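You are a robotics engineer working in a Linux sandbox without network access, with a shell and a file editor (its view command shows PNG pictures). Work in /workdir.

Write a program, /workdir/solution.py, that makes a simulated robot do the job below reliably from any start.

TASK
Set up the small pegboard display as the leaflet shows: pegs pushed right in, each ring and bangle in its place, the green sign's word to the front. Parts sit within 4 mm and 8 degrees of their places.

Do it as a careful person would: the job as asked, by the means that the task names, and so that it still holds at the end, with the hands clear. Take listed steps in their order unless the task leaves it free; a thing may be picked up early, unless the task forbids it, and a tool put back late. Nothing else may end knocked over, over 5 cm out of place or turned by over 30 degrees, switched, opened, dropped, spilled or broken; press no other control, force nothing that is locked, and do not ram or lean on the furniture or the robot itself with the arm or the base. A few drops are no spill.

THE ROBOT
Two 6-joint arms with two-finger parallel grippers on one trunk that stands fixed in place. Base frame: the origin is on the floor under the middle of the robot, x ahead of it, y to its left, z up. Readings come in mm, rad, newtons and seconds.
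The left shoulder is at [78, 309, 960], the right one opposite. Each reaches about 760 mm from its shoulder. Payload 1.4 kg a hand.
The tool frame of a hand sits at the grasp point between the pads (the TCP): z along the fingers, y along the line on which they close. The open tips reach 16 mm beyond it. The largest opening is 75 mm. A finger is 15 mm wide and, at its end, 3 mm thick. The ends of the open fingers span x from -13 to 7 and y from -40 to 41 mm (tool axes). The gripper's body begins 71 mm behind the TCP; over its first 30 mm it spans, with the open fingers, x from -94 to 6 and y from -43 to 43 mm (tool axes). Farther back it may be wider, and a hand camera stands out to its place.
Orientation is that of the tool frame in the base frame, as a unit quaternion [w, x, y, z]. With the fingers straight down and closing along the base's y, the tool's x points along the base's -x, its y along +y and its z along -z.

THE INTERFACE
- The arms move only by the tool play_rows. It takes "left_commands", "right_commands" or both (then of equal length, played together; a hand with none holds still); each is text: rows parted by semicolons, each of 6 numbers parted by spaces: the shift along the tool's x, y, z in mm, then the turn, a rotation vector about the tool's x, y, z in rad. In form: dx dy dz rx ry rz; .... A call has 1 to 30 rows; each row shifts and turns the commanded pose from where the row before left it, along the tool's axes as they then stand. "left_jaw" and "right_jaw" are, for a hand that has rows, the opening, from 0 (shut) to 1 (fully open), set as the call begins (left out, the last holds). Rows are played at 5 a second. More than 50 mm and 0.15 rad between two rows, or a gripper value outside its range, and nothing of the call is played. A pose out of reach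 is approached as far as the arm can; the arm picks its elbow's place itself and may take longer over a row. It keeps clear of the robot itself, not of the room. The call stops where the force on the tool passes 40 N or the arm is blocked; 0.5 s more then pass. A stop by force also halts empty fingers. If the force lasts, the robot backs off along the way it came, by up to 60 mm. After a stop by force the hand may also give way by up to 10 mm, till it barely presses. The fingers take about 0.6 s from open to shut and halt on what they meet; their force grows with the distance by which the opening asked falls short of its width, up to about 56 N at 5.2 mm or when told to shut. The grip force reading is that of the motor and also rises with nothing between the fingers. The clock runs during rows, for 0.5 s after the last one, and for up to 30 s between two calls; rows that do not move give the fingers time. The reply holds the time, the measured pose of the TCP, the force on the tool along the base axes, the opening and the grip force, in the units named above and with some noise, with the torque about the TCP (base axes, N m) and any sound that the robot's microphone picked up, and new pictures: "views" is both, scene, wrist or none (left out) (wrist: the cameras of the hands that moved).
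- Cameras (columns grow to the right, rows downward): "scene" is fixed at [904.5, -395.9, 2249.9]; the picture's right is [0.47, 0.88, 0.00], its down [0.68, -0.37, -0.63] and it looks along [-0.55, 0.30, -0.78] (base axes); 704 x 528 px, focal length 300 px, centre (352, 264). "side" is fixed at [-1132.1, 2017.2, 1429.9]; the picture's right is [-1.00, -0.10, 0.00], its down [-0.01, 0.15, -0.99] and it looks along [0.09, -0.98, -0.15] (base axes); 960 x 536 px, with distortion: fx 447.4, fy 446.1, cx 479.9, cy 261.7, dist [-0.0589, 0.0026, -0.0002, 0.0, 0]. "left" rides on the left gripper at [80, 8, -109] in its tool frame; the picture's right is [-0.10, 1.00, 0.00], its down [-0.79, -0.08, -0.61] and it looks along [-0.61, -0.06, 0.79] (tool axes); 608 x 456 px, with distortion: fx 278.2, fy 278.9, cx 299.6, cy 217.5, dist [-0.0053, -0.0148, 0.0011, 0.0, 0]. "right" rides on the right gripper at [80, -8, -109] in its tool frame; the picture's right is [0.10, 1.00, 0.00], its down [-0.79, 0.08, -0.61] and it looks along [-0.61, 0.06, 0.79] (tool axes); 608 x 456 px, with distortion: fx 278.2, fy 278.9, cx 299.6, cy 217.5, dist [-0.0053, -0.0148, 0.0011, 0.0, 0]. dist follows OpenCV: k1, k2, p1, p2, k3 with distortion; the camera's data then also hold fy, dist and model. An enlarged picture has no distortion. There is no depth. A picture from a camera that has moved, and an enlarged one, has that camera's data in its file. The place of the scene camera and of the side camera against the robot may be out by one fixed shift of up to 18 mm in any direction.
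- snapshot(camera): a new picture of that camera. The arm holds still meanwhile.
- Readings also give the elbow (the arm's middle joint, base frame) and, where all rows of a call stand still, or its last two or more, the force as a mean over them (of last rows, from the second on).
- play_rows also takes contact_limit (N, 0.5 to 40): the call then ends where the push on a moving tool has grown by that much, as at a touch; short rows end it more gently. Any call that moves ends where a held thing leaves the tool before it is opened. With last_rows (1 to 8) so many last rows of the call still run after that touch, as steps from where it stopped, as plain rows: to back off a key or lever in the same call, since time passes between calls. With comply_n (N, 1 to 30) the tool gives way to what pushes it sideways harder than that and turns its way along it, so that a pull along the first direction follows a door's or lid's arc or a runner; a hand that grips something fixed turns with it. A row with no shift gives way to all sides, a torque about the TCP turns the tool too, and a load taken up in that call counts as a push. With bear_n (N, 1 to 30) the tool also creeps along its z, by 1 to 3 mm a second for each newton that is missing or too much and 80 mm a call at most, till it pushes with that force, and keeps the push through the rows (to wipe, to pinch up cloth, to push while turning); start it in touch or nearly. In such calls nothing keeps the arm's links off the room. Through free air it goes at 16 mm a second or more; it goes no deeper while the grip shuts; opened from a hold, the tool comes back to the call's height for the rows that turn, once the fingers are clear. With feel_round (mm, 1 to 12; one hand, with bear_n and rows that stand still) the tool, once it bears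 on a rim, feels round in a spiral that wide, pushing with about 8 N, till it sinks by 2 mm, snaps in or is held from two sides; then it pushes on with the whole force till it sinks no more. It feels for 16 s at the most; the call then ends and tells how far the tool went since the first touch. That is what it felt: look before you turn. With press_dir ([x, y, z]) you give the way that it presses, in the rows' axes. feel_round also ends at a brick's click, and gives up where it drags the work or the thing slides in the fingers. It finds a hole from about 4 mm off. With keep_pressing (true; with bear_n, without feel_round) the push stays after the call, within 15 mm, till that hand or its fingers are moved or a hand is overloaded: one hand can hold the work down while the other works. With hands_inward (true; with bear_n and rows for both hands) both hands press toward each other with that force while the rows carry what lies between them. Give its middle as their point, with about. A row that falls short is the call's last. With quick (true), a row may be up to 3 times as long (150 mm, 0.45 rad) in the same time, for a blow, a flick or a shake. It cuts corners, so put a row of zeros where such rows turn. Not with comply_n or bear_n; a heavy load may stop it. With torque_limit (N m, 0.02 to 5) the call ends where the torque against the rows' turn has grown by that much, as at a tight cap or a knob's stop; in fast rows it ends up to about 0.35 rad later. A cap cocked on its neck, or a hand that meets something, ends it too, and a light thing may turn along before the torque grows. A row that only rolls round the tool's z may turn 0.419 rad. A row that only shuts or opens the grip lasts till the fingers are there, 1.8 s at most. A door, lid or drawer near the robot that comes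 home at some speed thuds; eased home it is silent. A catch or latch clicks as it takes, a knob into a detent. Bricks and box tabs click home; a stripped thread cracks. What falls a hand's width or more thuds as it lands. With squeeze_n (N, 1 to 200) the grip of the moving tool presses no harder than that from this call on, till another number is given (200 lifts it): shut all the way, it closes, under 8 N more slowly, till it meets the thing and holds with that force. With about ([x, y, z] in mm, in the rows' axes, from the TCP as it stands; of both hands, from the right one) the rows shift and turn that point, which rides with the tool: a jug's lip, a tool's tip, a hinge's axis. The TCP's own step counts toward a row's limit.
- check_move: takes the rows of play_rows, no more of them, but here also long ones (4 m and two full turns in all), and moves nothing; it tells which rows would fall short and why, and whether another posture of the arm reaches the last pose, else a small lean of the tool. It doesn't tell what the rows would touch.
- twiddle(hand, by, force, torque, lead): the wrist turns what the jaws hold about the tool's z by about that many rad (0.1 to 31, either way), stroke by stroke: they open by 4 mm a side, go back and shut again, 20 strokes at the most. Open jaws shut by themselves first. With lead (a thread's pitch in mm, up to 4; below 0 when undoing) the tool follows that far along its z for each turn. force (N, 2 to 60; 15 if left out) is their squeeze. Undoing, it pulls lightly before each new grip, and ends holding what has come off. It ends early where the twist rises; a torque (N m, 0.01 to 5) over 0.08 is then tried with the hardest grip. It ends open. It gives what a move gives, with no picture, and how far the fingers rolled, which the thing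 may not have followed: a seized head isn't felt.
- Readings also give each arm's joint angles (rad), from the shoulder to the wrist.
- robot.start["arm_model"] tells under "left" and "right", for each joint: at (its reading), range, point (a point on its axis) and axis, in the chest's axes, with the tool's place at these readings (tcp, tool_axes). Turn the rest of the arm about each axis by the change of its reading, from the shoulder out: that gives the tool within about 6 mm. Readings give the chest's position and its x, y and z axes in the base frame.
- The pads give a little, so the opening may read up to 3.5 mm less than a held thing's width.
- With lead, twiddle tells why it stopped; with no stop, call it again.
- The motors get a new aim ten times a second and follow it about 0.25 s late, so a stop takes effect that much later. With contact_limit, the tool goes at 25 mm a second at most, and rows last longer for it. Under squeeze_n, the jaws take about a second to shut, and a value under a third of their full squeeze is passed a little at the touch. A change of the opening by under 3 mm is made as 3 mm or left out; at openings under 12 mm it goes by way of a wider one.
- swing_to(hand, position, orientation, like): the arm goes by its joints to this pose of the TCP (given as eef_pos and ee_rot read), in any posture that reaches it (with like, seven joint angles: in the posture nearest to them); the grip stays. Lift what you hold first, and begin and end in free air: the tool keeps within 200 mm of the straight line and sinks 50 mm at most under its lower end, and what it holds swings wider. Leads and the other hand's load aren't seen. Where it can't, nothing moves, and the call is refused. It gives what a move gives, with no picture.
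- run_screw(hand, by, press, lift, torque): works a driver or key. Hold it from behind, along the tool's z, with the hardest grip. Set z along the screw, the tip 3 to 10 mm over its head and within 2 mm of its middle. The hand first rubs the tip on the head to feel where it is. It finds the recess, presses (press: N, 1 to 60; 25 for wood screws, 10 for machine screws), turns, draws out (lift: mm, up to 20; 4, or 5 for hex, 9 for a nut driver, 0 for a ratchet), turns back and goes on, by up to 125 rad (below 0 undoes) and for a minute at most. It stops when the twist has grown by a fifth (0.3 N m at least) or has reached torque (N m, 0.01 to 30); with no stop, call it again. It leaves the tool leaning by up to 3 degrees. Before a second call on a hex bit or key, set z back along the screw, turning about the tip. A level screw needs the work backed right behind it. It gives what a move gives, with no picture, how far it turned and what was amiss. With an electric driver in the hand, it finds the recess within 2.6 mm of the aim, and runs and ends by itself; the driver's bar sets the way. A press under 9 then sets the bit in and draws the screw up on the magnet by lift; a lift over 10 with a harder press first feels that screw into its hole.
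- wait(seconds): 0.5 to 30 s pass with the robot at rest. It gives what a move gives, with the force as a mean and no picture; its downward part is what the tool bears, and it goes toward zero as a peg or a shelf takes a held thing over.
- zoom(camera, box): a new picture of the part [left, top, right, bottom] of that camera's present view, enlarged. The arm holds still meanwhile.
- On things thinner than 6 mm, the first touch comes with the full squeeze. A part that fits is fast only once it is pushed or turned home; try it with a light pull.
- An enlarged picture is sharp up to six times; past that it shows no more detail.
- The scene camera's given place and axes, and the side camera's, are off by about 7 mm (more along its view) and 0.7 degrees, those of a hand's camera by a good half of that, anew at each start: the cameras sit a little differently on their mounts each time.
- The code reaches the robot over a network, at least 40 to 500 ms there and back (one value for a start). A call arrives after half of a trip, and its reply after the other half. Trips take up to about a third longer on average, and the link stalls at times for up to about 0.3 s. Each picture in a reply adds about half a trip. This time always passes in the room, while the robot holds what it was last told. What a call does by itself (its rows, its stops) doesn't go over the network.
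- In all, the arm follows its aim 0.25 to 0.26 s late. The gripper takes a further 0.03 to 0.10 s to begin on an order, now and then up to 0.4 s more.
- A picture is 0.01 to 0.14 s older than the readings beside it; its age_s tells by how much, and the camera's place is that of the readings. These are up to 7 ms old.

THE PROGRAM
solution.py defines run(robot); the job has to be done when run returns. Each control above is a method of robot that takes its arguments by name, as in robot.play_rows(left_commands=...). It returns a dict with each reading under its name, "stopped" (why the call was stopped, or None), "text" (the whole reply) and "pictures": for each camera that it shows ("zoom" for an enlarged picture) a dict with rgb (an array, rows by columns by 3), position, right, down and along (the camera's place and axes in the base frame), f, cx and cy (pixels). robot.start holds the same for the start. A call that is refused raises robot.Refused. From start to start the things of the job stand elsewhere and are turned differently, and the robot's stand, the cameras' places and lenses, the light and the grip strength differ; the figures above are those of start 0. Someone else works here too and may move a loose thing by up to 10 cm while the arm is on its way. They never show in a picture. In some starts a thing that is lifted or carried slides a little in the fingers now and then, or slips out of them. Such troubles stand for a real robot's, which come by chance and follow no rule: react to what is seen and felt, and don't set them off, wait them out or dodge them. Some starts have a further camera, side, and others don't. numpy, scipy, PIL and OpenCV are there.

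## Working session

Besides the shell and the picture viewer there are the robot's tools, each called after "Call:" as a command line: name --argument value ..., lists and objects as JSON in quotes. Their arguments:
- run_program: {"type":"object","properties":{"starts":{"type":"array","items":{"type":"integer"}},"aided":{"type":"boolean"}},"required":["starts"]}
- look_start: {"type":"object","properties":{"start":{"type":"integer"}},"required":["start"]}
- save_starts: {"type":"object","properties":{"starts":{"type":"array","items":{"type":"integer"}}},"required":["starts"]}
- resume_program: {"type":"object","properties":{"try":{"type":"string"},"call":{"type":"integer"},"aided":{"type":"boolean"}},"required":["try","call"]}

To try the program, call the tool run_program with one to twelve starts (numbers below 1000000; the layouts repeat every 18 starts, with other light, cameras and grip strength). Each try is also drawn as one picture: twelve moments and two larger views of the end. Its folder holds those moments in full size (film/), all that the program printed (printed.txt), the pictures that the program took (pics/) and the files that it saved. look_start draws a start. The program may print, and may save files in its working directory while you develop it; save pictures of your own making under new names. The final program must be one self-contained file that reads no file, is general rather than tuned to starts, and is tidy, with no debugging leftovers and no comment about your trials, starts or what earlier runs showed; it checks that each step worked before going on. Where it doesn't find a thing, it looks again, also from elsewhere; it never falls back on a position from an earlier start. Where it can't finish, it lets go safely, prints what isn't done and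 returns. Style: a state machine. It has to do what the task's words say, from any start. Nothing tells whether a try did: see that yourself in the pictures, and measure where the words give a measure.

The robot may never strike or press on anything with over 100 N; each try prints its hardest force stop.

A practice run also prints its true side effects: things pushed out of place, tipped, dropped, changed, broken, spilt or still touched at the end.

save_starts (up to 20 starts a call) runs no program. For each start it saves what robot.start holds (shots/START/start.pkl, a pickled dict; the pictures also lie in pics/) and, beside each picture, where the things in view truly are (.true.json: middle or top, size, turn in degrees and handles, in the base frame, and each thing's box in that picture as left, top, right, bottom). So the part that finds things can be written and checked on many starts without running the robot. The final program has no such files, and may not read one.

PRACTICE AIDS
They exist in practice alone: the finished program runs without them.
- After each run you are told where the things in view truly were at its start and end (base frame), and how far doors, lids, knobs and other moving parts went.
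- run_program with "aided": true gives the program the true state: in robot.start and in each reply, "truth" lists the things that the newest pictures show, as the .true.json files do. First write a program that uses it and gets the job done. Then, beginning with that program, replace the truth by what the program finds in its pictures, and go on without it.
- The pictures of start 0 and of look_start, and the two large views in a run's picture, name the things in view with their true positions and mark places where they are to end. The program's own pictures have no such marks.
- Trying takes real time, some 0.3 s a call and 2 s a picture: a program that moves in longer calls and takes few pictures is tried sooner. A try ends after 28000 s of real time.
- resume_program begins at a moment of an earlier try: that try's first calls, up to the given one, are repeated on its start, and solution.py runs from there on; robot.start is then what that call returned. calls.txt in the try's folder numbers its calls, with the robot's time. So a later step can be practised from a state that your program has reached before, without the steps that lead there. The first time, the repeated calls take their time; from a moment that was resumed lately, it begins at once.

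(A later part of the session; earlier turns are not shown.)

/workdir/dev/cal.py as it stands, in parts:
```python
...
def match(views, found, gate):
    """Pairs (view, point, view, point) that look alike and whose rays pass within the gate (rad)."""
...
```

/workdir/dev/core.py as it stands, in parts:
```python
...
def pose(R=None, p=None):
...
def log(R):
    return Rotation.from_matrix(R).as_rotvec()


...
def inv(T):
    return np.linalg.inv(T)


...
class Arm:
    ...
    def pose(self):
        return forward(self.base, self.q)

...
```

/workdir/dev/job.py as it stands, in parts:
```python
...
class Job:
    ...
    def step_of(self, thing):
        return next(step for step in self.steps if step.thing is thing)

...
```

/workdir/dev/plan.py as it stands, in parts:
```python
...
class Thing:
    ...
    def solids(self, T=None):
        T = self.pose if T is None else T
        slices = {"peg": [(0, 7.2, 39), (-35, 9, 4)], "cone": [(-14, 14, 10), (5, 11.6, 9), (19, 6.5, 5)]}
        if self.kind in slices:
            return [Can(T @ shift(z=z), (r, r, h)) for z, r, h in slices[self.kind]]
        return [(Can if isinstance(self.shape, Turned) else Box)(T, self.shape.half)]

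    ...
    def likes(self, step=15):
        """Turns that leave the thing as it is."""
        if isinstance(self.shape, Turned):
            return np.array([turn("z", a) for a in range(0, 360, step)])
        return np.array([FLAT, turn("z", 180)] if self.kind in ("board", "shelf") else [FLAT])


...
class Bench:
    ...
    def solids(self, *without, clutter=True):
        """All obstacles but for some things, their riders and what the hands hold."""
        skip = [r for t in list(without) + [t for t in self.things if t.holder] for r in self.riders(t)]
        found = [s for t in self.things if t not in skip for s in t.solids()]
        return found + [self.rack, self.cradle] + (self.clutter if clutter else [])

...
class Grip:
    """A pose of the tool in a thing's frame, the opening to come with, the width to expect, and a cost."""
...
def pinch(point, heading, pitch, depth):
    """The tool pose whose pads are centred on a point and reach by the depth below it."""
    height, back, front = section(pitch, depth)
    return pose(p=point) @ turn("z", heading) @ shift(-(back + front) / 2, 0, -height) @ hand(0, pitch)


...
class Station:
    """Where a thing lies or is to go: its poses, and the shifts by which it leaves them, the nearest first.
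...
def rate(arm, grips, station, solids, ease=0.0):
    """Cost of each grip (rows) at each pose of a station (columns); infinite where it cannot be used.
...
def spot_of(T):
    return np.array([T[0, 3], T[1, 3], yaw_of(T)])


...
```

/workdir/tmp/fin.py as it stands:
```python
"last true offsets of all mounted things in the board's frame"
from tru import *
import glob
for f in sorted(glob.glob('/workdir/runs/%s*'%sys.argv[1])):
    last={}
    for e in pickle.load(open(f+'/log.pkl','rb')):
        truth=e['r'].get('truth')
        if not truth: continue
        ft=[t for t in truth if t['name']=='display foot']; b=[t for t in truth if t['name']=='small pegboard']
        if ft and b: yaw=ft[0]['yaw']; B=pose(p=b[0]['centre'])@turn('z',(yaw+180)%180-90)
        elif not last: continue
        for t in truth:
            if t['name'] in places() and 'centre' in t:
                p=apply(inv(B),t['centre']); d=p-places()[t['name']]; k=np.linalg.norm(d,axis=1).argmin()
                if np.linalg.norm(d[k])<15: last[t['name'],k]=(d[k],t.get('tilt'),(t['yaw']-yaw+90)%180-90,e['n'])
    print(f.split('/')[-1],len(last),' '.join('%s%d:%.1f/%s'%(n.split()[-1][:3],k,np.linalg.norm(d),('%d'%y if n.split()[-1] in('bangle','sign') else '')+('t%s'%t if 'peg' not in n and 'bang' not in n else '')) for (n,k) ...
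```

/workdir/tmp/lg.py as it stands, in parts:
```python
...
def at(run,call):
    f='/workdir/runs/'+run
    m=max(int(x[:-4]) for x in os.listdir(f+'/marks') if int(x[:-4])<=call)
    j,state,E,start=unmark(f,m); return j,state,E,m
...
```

```bash
cd /workdir; sed -n 330,727p dev/plan.py
```

```text
    room = arm.room(q).min(0) + 0.035 * ease
    screens = TRUNK[:1] + [solid for solid in solids if type(solid) is Box and solid.half.max() > 115]
    blind = hidden((stops[1] @ arm.mount)[:, :3, 3], station.poses[index[:, 1], :3, 3] + [-15, 0, 8], screens)
    good = (room > 0.02) & (np.abs(q - q[0]).max((0, 2)) < 0.75)
    for opening in {g.opening for g in grips}:
        chosen = good & (np.array([g.opening for g in grips])[index[:, 0]] == opening)
        if chosen.any():
            free = arm.clearance(q[:, chosen], solids, opening, np.zeros((0, 4))) + 2.5 * ease
            tight = 2.5 / np.maximum(free[0] + 1.5, 0.1) + 4 / np.maximum(free[1:].min(0) + 1.5, 0.1)
            cost = 0.08 / room[chosen] + tight + 0.15 * np.abs(q[0, chosen, 5]) + stretch(q[0, chosen]) + blind[chosen]
            costs[tuple(index[chosen].T)] = np.where(free.min(0) > 0.5, cost, np.inf)
    return costs + station.costs + np.array([g.cost for g in grips])[:, None]


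# ---------------------------------------------------------------- from hand to hand

def ball_gap(a, r, b, s):
    """Least distance between two sets of spheres (..., n, 3)."""
    square = (a ** 2).sum(-1)[..., None] + (b ** 2).sum(-1)[..., None, :] - 2 * a @ np.swapaxes(b, -1, -2)
    return (np.sqrt(np.maximum(square, 0)) - r[:, None] - s).min((-1, -2))


def hands_gap(gap, other_gap, other):
    """Least distance between two hands with these openings; other is the second one's pose in the first one's frame."""
    a, b = hand_balls(gap), hand_balls(other_gap)
    return ball_gap(a[:, :3], a[:, 3], apply(other, b[:, :3]), b[:, 3])


def easy_postures(arm):
    """Joint angles with much room that have the tool over the middle of the bench."""
    q = np.random.default_rng(0).uniform(LOW + 0.25, HIGH - 0.25, (600000, 6)) * [0.6, 1, 1, 1, 1, 1]
    p = np.vstack([forward(arm.base, part)[:, :3, 3].copy() for part in np.split(q, 60)])
    q = q[np.all((p > [250, -170, 860]) & (p < [480, 170, 1080]), 1)]
    return q[arm.room(q) > 0.2]


def upright_postures(arm, grip, ys):
    """Joint angles that hold the board upright over the bench."""
    poses = [moved(turn("z", yaw), [x, y, z]) for x in range(320, 600, 40) for y in ys for z in (915, 945)
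             for yaw in range(0, 360, 10)]
    q = arm.solve(np.array(poses) @ grip.pose)
    return q[arm.room(q) > 0.1]


def meeting(giver, first, second, thing, solids):
    """The best way for the other hand to take a thing by the second grip: cost, the giver's posture, the thing's like."""
    taker, best = giver.other, (np.inf, None, None)
    mine, theirs = hand_balls(first.opening), hand_balls(second.opening)
    postures = upright_postures(giver, first, range(-160, 161, 40)) if thing.kind == "board" else giver.postures
    tools = forward(giver.base, postures)
    for like in thing.likes()[::2 if thing.kind == "peg" else 1]:
        rel = inv(first.pose) @ like @ second.pose
        moments = [(first.width, second.opening, rel @ shift(z=-d)) for d in (0, 12, 25, 55)]
        moments += [(first.opening, second.width, shift(z=d) @ rel) for d in (0, 12, 25, 55)]
        apart = min(hands_gap(*moment) for moment in moments)
        if apart < 2.5:
            continue
        stops = np.array([tools @ rel, tools @ rel @ shift(z=-55)])
        q = taker.solve(stops)
        room = np.minimum(taker.room(q).min(0), giver.room(giver.solve(tools @ shift(z=-55))))
        cost = 0.15 / np.maximum(room, 1e-3) + 8 / apart + (tools[:, 2, 3] - 860) / 300 + np.abs(tools[:, 0, 3] - 380) / 300
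        order = np.argsort(cost)[:150]
        order = order[(room[order] > 0.1) & (cost[order] < best[0])]
        if not len(order):
            continue
        load = thing.balls(inv(first.pose))
        free = np.minimum(giver.clearance(postures[order], solids, first.opening, load),
                          taker.clearance(q[:, order], solids, second.opening, load[:0]).min(0))
        a, r = arm_balls(giver.base, postures[order], mine)
        b, s = arm_balls(taker.base, q[0, order], theirs)
        free = np.minimum(free, np.minimum(ball_gap(a[:, :10], r[:10], b, s), ball_gap(a, r, b[:, :10], s[:10])) - 15)
        if np.any(free > 22):
            k = order[np.argmax(free > 22)]
            best = (cost[k], postures[k], like)
    return best


# ---------------------------------------------------------------- planning a transfer

def ringing(bench, arms, cone, poses, solids):
    """Cost of putting its ring on a cone that stands at each of some poses."""
    ring, costs = bench.things[bench.things.index(cone) - 1], []
    station = Station([T @ RING_PLACE @ ring.likes(30) for T in poses], [45 * UP])
    for arm in arms:
        fetching = min(rate(arm, GRIPS["ring"], Station(ring.pose @ ring.likes(30), [20 * UP]), []).min(), 3)
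        costs.append(rate(arm, GRIPS["ring"], station, solids).min(0).reshape(len(poses), -1).min(1) + fetching / 2)
    return np.min(costs, 0)


class Transfer:
    """Ways to bring a thing to a station: directly, from hand to hand, or by setting it down in between.

    The solids are those of the moment; later are those that will be there when it goes on from a rest."""

    def __init__(self, bench, arms, thing, goal, later=None, ease=0.0, final=True):
        self.bench, self.arms, self.thing, self.goal, self.ease, self.final = bench, arms, thing, goal, ease, final
        self.solids = bench.solids(thing)
        self.later = self.solids if later is None else later
        self.known = {}

    def placing(self, arm, grips):
        return np.where([[g.places or not self.final] for g in grips], rate(arm, grips, self.goal, self.later, self.ease), np.inf)

    def handing(self, arm, grip):
        """The best handover to a grip that places the thing: cost, the giver's posture, the taker's grip, its like."""
        seconds = [g for g in GRIPS[self.thing.family] if (self.thing.righting if g.picks else self.final)]
        if arm not in self.known:
            self.known[arm] = self.placing(arm.other, seconds).min(1) + self.wear(arm.other, seconds) if seconds else []
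        costs, best = self.known[arm], (np.inf, None, None, None)
        for k in np.argsort(costs):
            if costs[k] + 1.5 < best[0]:
                cost, posture, like = meeting(arm, grip, seconds[k], self.thing, self.later)
                if cost + costs[k] < best[0]:
                    best = (cost + costs[k], posture, seconds[k], like)
        return best

    def wear(self, arm, grips):
        """Grips that have been tried on the thing give way to others."""
        return np.array([0.5 * self.thing.tried[arm, grip] for grip in grips])

    def onward(self, arm, grips, spent):
        """Cost of finishing from each grip without setting the thing down; hopeless ones are left out."""
        costs = self.placing(arm, grips).min(1)
        for k in np.argsort(spent):
            if np.isinf(costs[k]) and spent[k] + 3 < np.min(spent + costs):
                costs[k] = self.handing(arm, grips[k])[0] + 1
        return costs

    def going_on(self, poses):
        """Cost of taking the thing up from each of some poses on the bench and mounting it."""
        thing, bench = self.thing, self.bench
        stations = [lying(thing, T) for T in poses]
        station = Station([s.poses for s in stations], stations[0].way, stations[0].hovers)
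        grips = [g for g in GRIPS[thing.family] if g.picks and (g.places or thing.kind != "cone")]
        costs = np.full(len(poses), np.inf)
        for arm in self.arms:
            picks = rate(arm, grips, station, self.later).reshape(len(grips), len(poses), -1).min(2)
            costs = np.minimum(costs, (picks + np.minimum(self.onward(arm, grips, picks.min(1)), 12)[:, None]).min(0))
        if thing.kind == "cone" and len(bench.riders(thing)) == 1:
            costs += ringing(bench, self.arms, thing, poses, self.later)
        return costs

    def by_rest(self, keep_out=None):
        """The transfer to a free place on the bench; each place has the cost of going on from there.

        A place from which it cannot go on, or at which it cannot stay, may still bring it nearer to a good one."""
        spots = free_spots(self.thing, self.solids + self.later + (keep_out or []), self.bench.foot.pose)
        if not spots:
            raise Trouble("there is no free place for the %s" % self.thing.kind)
        costs = np.minimum(self.going_on(spots), 30)
        spots += free_spots(self.thing, self.solids, self.bench.foot.pose) if keep_out else []
        places, stations = np.array(spots)[:, :3, 3], [resting(self.thing, T) for T in spots]
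        detours = np.linalg.norm(places[:, None] - places[:len(costs)], axis=2) / 60 + 8 * (1 - np.eye(len(spots), len(costs)))
        costs = np.repeat(np.min(costs + detours, 1), len(stations[0].poses))
        rests = Station([s.poses for s in stations], stations[0].way, stations[0].hovers, costs)
        return Transfer(self.bench, self.arms, self.thing, rests, ease=self.ease, final=False)

    def can_take(self):
        start, grips = source(self.bench, self.thing)
        return any(np.isfinite(rate(arm, grips, start, self.solids, self.ease).min()) for arm in self.arms)

    def pick(self):
        """The best first grip: cost, arm, grip and the number of the thing's pose."""
        (start, grips), best = source(self.bench, self.thing), (np.inf, None, None, None)
        for arm in self.arms:
            picks = rate(arm, grips, start, self.solids, self.ease)
            spent = picks.min(1) + self.wear(arm, grips)
            if np.isinf(spent.min()) or any(t.holder is arm for t in self.bench.things):
                continue
            costs = spent + self.onward(arm, grips, spent)
            k = int(np.argmin(costs))
            if costs[k] < best[0]:
                best = (costs[k], arm, grips[k], int(picks[k].argmin()))
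        return best


def free_spots(thing, solids, foot):
    """Poses on the free mat, spread over the part of the bench that the arms reach."""
    way, height = (LYING, 9.0) if thing.kind == "peg" else (FLAT, KINDS[thing.kind][2][0][1])
    yaws = {"sign": (90, 65, 115, 0, 180), "shelf": (90, 45, 135, 0), "peg": (0,)}.get(thing.kind, (0,))
    grid = ground(230, 720, -460, 480, 14.0, TABLE + height).reshape(-1, 3)
    spots = []
    for yaw in yaws:
        balls = thing.balls(turn("z", yaw) @ way)
        free = least_distance(grid[:, None] + balls[:, :3], balls[:, 3], solids)
        ahead = Box(foot @ shift(x=-160), (110, 130, 100)).distance(grid) < 0
        cost = np.where(free > 9, 40 / np.maximum(free, 1) + ahead + np.linalg.norm(grid - thing.pose[:3, 3], axis=1) / 500, np.inf)
        for _ in range(40 // len(yaws)):
            k = int(np.argmin(cost))
            if np.isinf(cost[k]):
                break
            spots.append(moved(turn("z", yaw) @ way, grid[k]))
            cost[np.linalg.norm(grid - grid[k], axis=1) < 40] = np.inf
    return spots


# ---------------------------------------------------------------- where the foot has to stand

RIM = np.array([(x, y, 0) for x in np.linspace(-62.5, 62.5, 9) for y in np.linspace(-150, 150, 21)
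                if abs(x) > 62 or abs(y) > 149])
# The cost of moving a thing aside, and the cost of taking it up from which on it counts as shut in.
BOTHER, SHUT_IN = {"sign": 2.5, "shelf": 2.0, "peg": 5.0}, 3.5


def spot_of(T):
    return np.array([T[0, 3], T[1, 3], yaw_of(T)])


def standing(spots):
    """Poses of the foot at spots (x, y, yaw in degrees)."""
    x, y, a = np.moveaxis(np.asarray(spots, float), -1, 0)
    c, s, o = np.cos(np.radians(a)), np.sin(np.radians(a)), 0 * a
    return np.stack([c, -s, o, x, s, c, o, y, o, o, o + 1, o + TABLE + 17, o, o, o, o + 1], -1).reshape(a.shape + (4, 4))


def spot_gap(a, b):
    return np.r_[b[:2] - a[:2], (b[2] - a[2] + 180) % 360 - 180]


def sweep(a, b):
    """Spots on the straight way from a to b, both included."""
    way = spot_gap(a, b)
    return a + np.linspace(0, way, int(max(np.linalg.norm(way[:2]) / 8, abs(way[2]) / 3)) + 2)


def drifted(F):
    """Where the foot may get to while the board is worked into its slot."""
    return F @ shift(-11, 8 * side_of(F)) @ turn("z", 1.5 * side_of(F))


def display(bench, F):
    """The things in the leaflet's order, each with its place when the foot stands at F."""
    B = F @ SEAT
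    return ([(bench.board, B)] + [(peg, B @ peg_place(hole)) for peg, hole in zip(bench.all("peg"), PEG_HOLES)]
            + [(bench.shelf, B @ SHELF_PLACE)]
            + [(cone, B @ SHELF_PLACE @ T) for cone, T in zip(bench.all("cone"), RECESSES)]
            + [(t, B @ bangle_place(t.kind)) for t in bench.all("bangle")] + [(bench.sign, B @ SIGN_PLACE)])


def board_grips(bench, arm):
    """The grips by which an arm has the board, or can lift it from its rack, or else can take it over."""
    if bench.board.holder is arm:
        return [bench.board.held_by()]
    costs = rate(arm, GRIPS["board"], lying(bench.board), []).min(1)
    lifting = [g for g, cost in zip(GRIPS["board"], costs) if g.picks and np.isfinite(cost)]
    return lifting if lifting and not bench.board.holder else [g for g in GRIPS["board"] if not g.picks]


def later(bench, feet, thing, gone=()):
    """The solids that will be there when a thing's turn comes, for some poses that the foot may then have."""
    earlier = bench.things[:bench.things.index(thing)]
    mounted = [(t, T) for F in feet for t, T in [(bench.foot, F)] + display(bench, F) if t in earlier]
    return [s for t, T in mounted for s in t.solids(T)] + bench.solids(thing, *earlier, *gone)


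def taking(bench, arms, F, thing, gone=()):
    """Cost of taking a thing up when its turn comes, if the board is put into the foot at F."""
    solids = later(bench, [F, drifted(F)], thing, gone)
    return min(rate(arm, source(bench, thing)[1], lying(thing), solids).min() for arm in arms)


def awkwardness(bench, arms, F, gone=()):
    """Cost of building the display with the foot at F: for the parts that are hard to mount and those it shuts in."""
    total, loose = 0.0, bench.things[2:]
    hard = [bench.board, bench.shelf, *bench.all("cone"), bench.all("bangle")[-1], bench.sign]
    for thing in hard[::-1]:
        grips, users, feet = [g for g in GRIPS[thing.family] if g.places], arms, [F, drifted(F)]
        if thing is bench.board:
            users, feet = [arm for arm in arms if arm.sign == side_of(F)], [F]
            grips = board_grips(bench, users[0])
        costs = []
        for S in feet:
            station, solids = destination(thing, dict(display(bench, S))[thing], S @ SEAT), later(bench, [S], thing, loose)
            costs.append(min(rate(arm, grips, station, solids).min() for arm in users))
        total += max(costs) * (1.0 if thing in (bench.board, bench.sign) else 0.6)
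        if np.isinf(total):
            return total
    for thing in loose:
        if thing not in gone and Box(F, FOOT.half).distance(thing.pose[:3, 3]) < 130:
            total += BOTHER.get(thing.kind, 1.2) * np.clip((taking(bench, arms, F, thing, gone) - 1.5) / (SHUT_IN - 1.5), 0, 1)
    return total


def reach_costs(bench, lead, spots):
    """For many spots of the foot: how near sign, board, cone and shelf are to the limits of the arms' reach."""
    total, F = np.zeros(len(spots)), standing(spots[0])
    for thing, T, grips, users in (
            (bench.sign, SIGN_PLACE, GRIPS["sign"], [lead]), (bench.board, FLAT, board_grips(bench, lead), [lead]),
            (bench.all("cone")[0], SHELF_PLACE @ RECESSES[lead.sign > 0], GRIPS["cone"][:2], [lead]),
            (bench.shelf, SHELF_PLACE, GRIPS["shelf"], [lead, lead.other])):
        station, left = destination(thing, F @ SEAT @ T, F @ SEAT), np.isfinite(total)
        grips = [g for g in grips if g.places]
        tools = station.poses[None] @ np.array([g.pose for g in grips])[:, None]
        stops = (standing(spots[left]) @ inv(F))[:, None, None, None] @ station.stops(tools)[[0, 1, -2, -1]]
        costs = []
        for arm in users:
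            q = arm.solve(stops)
            room = slack(q - arm.offset).min(1) - 0.04
            cost = 0.12 / np.abs(room) + stretch(q[:, 0]) + station.costs + np.array([[g.cost] for g in grips])
            costs.append(np.where(room > 0, cost, np.inf).min((1, 2), initial=np.inf))
        total[left] += np.min(costs, 0)
    return total


def in_the_way(bench, gaps, margin, gone=()):
    """Cost of clearing each of many ways of the foot, and which ways each thing blocks.

    gaps tells the distances of the ways from a list of solids."""
    fixed = gaps([bench.rack, bench.cradle] + bench.clutter[:1] + bench.board.solids())
    cost = np.where(fixed > margin - 4, 6 / np.maximum(fixed, 1), np.inf)
    blockers = {}
    for thing in bench.things[2:]:
        if thing not in gone:
            gap = gaps(thing.solids())
            blockers[thing] = gap < margin
            cost += np.where(gap < margin, BOTHER.get(thing.kind, 1.2), 0.3 * (gap < 20))
    return cost, blockers


def rim_gaps(ways):
    """Gives the least distances from some solids that the foot has on each of some ways of spots."""
    T = standing(ways)
    points = (RIM @ np.swapaxes(T[..., :3, :3], -1, -2) + T[..., None, :3, 3] - 11 * UP).reshape(len(ways), -1, 3)
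    return lambda solids: least_distance(points, np.zeros(points.shape[1]), solids)


def slide_gaps(start, goals):
    return rim_gaps(start + (goals - start)[:, None] * np.linspace(0.15, 1, 7)[:, None])


def turning_place(bench, here):
    """The best spot for turning the foot round, and the things that are in the way of that."""
    spots = np.array([(x, y, here[2]) for x in np.arange(500, 680, 6.0) for y in here[1] + np.arange(-150, 151, 10.0)])
    middles, slides = standing(spots)[:, None, :3, 3] - 11 * UP, slide_gaps(here, spots)

    def gaps(solids):
        return np.minimum(slides(solids), np.min([s.distance(middles)[:, 0] for s in solids], 0) - np.hypot(62.5, 150))

    cost, blockers = in_the_way(bench, gaps, 12)
    cost += np.linalg.norm(spots[:, :2] - here[:2], axis=1) / 150 + np.abs(spots[:, 0] - 560) / 60
    k = int(np.argmin(cost))
    if np.isinf(cost[k]):
        raise Trouble("there is no room to turn the foot round")
    return spots[k], [t for t in blockers if blockers[t][k]]


def foot_plan(bench, lead, reluctance):
    """The spots through which to slide the foot so that an arm can take the lead in building the display.

    There are none if sliding gains less than the reluctance; where no place will do, the result is None."""
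    arms, start = [lead, lead.other], spot_of(bench.foot.pose)
    corners, gone = [], []
    if abs(start[2]) > 75:
        centre, gone = turning_place(bench, start)
        start = np.r_[centre[:2], 24.0 * lead.sign]
        corners = [centre, start]
    goals = np.array([(x, y, a * lead.sign) for x in np.arange(476, 680, 8.0) for y in start[1] + np.arange(-135, 136, 15.0)
                      for a in np.arange(-4, 45, 4.0) if side_of(turn("z", a * lead.sign)) == lead.sign])
    reach = reach_costs(bench, lead, goals)
    if np.isinf(reach).all():
        return None
    goals, reach = goals[np.isfinite(reach)], reach[np.isfinite(reach)]
    cost, blockers = in_the_way(bench, slide_gaps(start, goals), 10, gone)
    cost += np.linalg.norm((goals - start) / [150, 150, 60], axis=1)
    best, promise = (np.inf if corners else awkwardness(bench, arms, bench.foot.pose) - reluctance, []), cost + reach
    for _ in range(45):
        if np.isinf(promise.min(initial=np.inf)):
            break
        k = int(np.argmin(promise))
        moved_off = gone + [t for t in blockers if blockers[t][k]]
        total = cost[k] + awkwardness(bench, arms, standing(goals[k]), moved_off)
        best = min(best, (total, corners + [goals[k]]), key=lambda b: b[0])
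        # The next trials go elsewhere, the more so the worse this one is.
        nearness = np.exp(-np.sum(((goals - goals[k]) / [14, 28, 6]) ** 2, 1))
        promise += nearness * (0.3 + (min(total - best[0], 3) if np.isfinite(total) else 3))
        promise[k] = np.inf
    return best[1] if np.isfinite(best[0]) else None


def stroke(bench, arms, way):
    """The arm and grip that slide the foot farthest along a way of spots, and how many of the spots that takes."""
    solids, grips, feet = bench.solids(bench.foot), GRIPS["foot"], standing(way)
    best = (np.inf, None, None, 0)
    for arm in [a for a in arms if not any(t.holder is a for t in bench.things)]:
        starts = rate(arm, grips, Station(feet[0], [0 * UP]), solids)[:, 0]
        for grip, cost in zip(grips, starts):
            if np.isinf(cost):
                continue
            tools = feet @ grip.pose
            q = arm.solve(np.array([tools, shift(z=26) @ tools, shift(z=58) @ tools]))
            room = arm.room(q).min(0)
            good = (room > 0.04) & (arm.clearance(q, solids, grip.opening).min(0) > 4)
            good[1:] &= np.abs(np.diff(q[0], axis=0)).max(1) < 0.25
            n = int(np.argmin(np.r_[good, False]))
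            if n > 1:
                cost += 0.08 / room[:n].min() + (2 + 5 * (1 - n / len(way))) * (n < len(way))
                best = min(best, (cost, arm, grip, n), key=lambda b: b[0])
    return best[1:]
```

```bash
cd /workdir/tmp; export OMP_NUM_THREADS=1 OPENBLAS_NUM_THREADS=1; cat > r1.py <<'EOT'
from lg import *
import re
np.set_printoptions(precision=1,suppress=True,linewidth=200)
PS=(-48,-42,-36,-28,-20,-10,0,20,37,45,50)
gs=[Grip(pinch((0,0,0),0,p,3.2),32,22.7) for p in PS]
print(PS)
for p,g in zip(PS,gs): print(p,g.pose[:3,3],inv(g.pose)[:3,3],end=' | ')
print(); print([inv(g.pose)[:3,3] for g in GRIPS['cone'][:3]])
for f in sorted(glob.glob('/workdir/runs/070*')+glob.glob('/workdir/runs/068*')):
    m=[int(re.match(r'\[(\d+)',l)[1]) for l in open(f+'/log.txt') if '] INSPECT' in l]
    if not m: continue
    j,state,E,_=at(f.split('/')[-1],m[0]); b=j.bench
    print(f[-3:],spot_of(b.foot.pose))
    B=b.board.pose; front,up=-B[:3,0],B[:3,2]
    for ring in b.all('ring'):
        T=j.step_of(ring).place
        st=Station(T@ring.likes(10),[23*up,23*up+32*front],BACK)
        sol=b.solids(ring)
        for arm in j.arms:
            c=rate(arm,gs,st,sol).min(1)
            if np.isfinite(c).any(): print('    ',arm.name[0],c)
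EOT
python r1.py; grep -n "def hand(" -A8 ../dev/core.py;  grep -n "def hand_balls" -A28 ../dev/core.py
```

```text
(-48, -42, -36, -28, -20, -10, 0, 20, 37, 45, 50)
-48 [ 2.1  0.  12.7] [-8.1  0.  10.1] | -42 [ 2.8  0.  13.4] [-6.9  0.  11.8] | -36 [ 2.6  0.  13.9] [-6.   0.  12.8] | -28 [ 1.9  0.  14.2] [-5.   0.  13.5] | -20 [ 1.5  0.  14.2] [-3.5  0.  13.9] | -10 [ 0.9  0.  13.8] [-1.5  0.  13.7] | 0 [-1.4  0.  12.8] [-1.4  0.  12.8] | 20 [-3.6  0.  13.9] [ 1.3  0.  14.3] | 37 [-5.8  0.  13.2] [ 3.3  0.  14. ] | 45 [-7.1  0.  12.4] [ 3.7  0.  13.7] | 50 [-7.8  0.  11.7] [ 3.9  0.  13.5] | 
[array([ 2.9,  0. , -0.7]), array([ 2.9,  0. , -0.4]), array([ 2.9,  0. , -0.3])]
113 [533.7  19.   16. ]
     l [1.3 1.4 1.6 2.8 inf inf inf inf inf inf inf]
     r [inf 3.8 3.7 5.  inf inf inf inf inf inf inf]
     l [1.5 1.6 1.7 2.2 4.8 inf inf inf inf inf inf]
     r [inf inf inf inf inf inf inf inf inf inf 2.1]
114 [484.8  80.8  16.3]
     l [1.6 1.7 1.7 inf inf inf inf inf inf inf inf]
     r [4.2 inf inf inf inf inf inf inf inf inf inf]
     l [1.4 1.4 1.5 2.1 inf inf inf inf inf inf inf]
     r [2.7 3.3 2.9 inf inf inf inf inf inf inf inf]
115 [492.8 -46.1  21. ]
     l [1.3 1.5 1.9 inf inf inf inf inf inf inf inf]
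     r [1.7 1.7 1.9 inf inf inf inf inf inf inf inf]
     l [1.7 2.2 4.7 inf inf inf inf inf inf inf inf]
116 [533.2  92.4  32.9]
     l [1.7 2.4 inf inf inf inf inf inf inf inf inf]
     l [1.6 1.8 2.1 inf inf inf inf inf inf inf inf]
117 [499.2 -30.2  12.7]
     l [1.4 1.6 2.  inf inf inf inf inf inf inf inf]
     r [1.7 1.7 2.  inf inf inf inf inf inf inf inf]
     l [1.6 1.7 1.9 2.4 inf inf inf inf inf inf inf]
     r [inf 3.  2.9 inf inf inf inf inf inf inf inf]
119 [469.6   1.3  13.1]
     l [1.4 1.6 1.9 inf inf inf inf inf inf inf inf]
     r [1.7 1.8 2.3 inf inf inf inf inf inf inf inf]
     l [1.4 1.5 1.8 2.6 inf inf inf inf inf inf inf]
     r [3.1 2.8 2.9 inf inf inf inf inf inf inf inf]
120 [494.1  94.   39.5]
     l [1.3 1.5 1.9 3.1 inf inf inf inf inf inf inf]
     r [2.2 2.2 3.2 inf inf inf inf inf inf inf inf]
     l [1.3 1.6 2.3 3.2 inf inf inf inf inf inf inf]
121 [553.5 112.1  40.9]
     l [1.3 1.5 1.9 inf inf inf inf inf inf inf inf]
     l [1.5 1.9 2.8 inf inf inf inf inf inf inf inf]
122 [559.8  55.9  31.3]
     l [1.4 1.4 1.6 2.2 inf inf inf inf inf inf 1.7]
     r [3.5 3.8 4.5 inf inf inf inf inf inf inf 1.5]
     l [1.8 2.  2.9 inf inf inf inf inf inf inf inf]
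123 [519.6  16.   16.7]
     l [1.5 1.6 1.7 inf inf inf inf inf inf inf inf]
     r [3.  3.2 3.4 inf inf inf inf inf inf inf inf]
     l [1.6 1.7 2.  2.7 inf inf inf inf inf inf inf]
124 [611.7 135.1  28. ]
     l [1.3 1.5 1.5 1.9 inf inf inf inf inf inf 1.7]
     l [2.1 2.5 3.1 5.  inf inf inf inf inf inf inf]
125 [562.6  18.3  32.4]
     l [1.4 1.6 2.2 inf inf inf inf inf inf inf inf]
     r [4.1 3.3 3.9 inf inf inf inf inf inf inf inf]
     l [2.  2.3 inf inf inf inf inf inf inf inf inf]
126 [528.1  83.7  36.6]
     l [1.3 1.5 2.1 inf inf inf inf inf inf inf inf]
     r [3.6 4.  6.2 inf inf inf inf inf inf inf inf]
     l [1.5 1.6 2.2 4.9 inf inf inf inf inf inf inf]
127 [495.4  80.6  17. ]
     l [1.7 1.8 1.9 inf inf inf inf inf inf inf inf]
     r [4.3 inf inf inf inf inf inf inf inf inf inf]
     l [1.4 1.5 1.8 3.1 inf inf inf inf inf inf inf]
     r [2.7 2.5 2.9 inf inf inf inf inf inf inf inf]
128 [499.9 -14.7  24.9]
     l [1.3 1.5 2.1 inf inf inf inf inf inf inf inf]
     r [1.9 1.9 2.5 inf inf inf inf inf inf inf inf]
     l [1.5 1.7 3.1 inf inf inf inf inf inf inf inf]
72:def hand(heading, pitch, roll=0.0):
73-    """Tool orientation: fingers leaning by pitch from straight down toward the heading."""
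74-    return turn("z", heading) @ turn("y", 180 - pitch) @ turn("z", roll)
75-
76-
77-def between(A, B, step=4.0, angle=0.03):
78-    """Poses on the straight way from A (left out) to B."""
79-    w, d = log(A[:3, :3].T @ B[:3, :3]), B[:3, 3] - A[:3, 3]
80-    n = max(1, int(np.ceil(max(np.linalg.norm(d) / step, np.linalg.norm(w) / angle))))
175:def hand_balls(gap):
176-    """Spheres (x, y, z, radius) in the tool frame that stand for the gripper and its camera."""
177-    fins = [np.c_[FIN[:, 0], s * (gap / 2 + FIN[:, 2] * 0.9 - 2), FIN[:, 1:]] for s in (-1, 1)]
178-    return np.vstack(fins + [PALM])
179-
180-
181-def arm_balls(base, q, balls):
182-    """Centres (..., n, 3) and radii of the arm's spheres together with the tool's spheres."""
183-    points, axes, T = chain(base, q)
184-    shoulder, elbow, knuckle, wrist = (points[..., i, :] for i in (1, 2, 3, 4))
185-    links = ([shoulder + (elbow - shoulder) * t for t in (0.1, 0.4, 0.7, 1.0)]
186-             + [elbow + (knuckle - elbow) * t for t in (0.25, 0.5, 0.75, 1.0)]
187-             + [wrist - 62 * axes[..., 4, :], (wrist + knuckle) / 2 - 45 * axes[..., 4, :]])
188-    tool = np.einsum("...ij,nj->...ni", T[..., :3, :3], balls[:, :3]) + T[..., None, :3, 3]
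189-    return np.concatenate([np.stack(links, -2), tool], -2), np.r_[[45] * 4, [40] * 4, 42, 30, balls[:, 3]]
190-
191-
192-class Box:
193-    """A solid box, given by the pose of its middle and its half size."""
194-
195-    def __init__(self, T, half):
196-        self.pose, self.half = T, np.array(half, float)
197-        span = np.abs(T[:3, :3]) @ self.half
198-        self.low, self.high = T[:3, 3] - span, T[:3, 3] + span
199-
200-    def beyond(self, local):
201-        return np.abs(local) - self.half
202-
203-    def distance(self, points):
```

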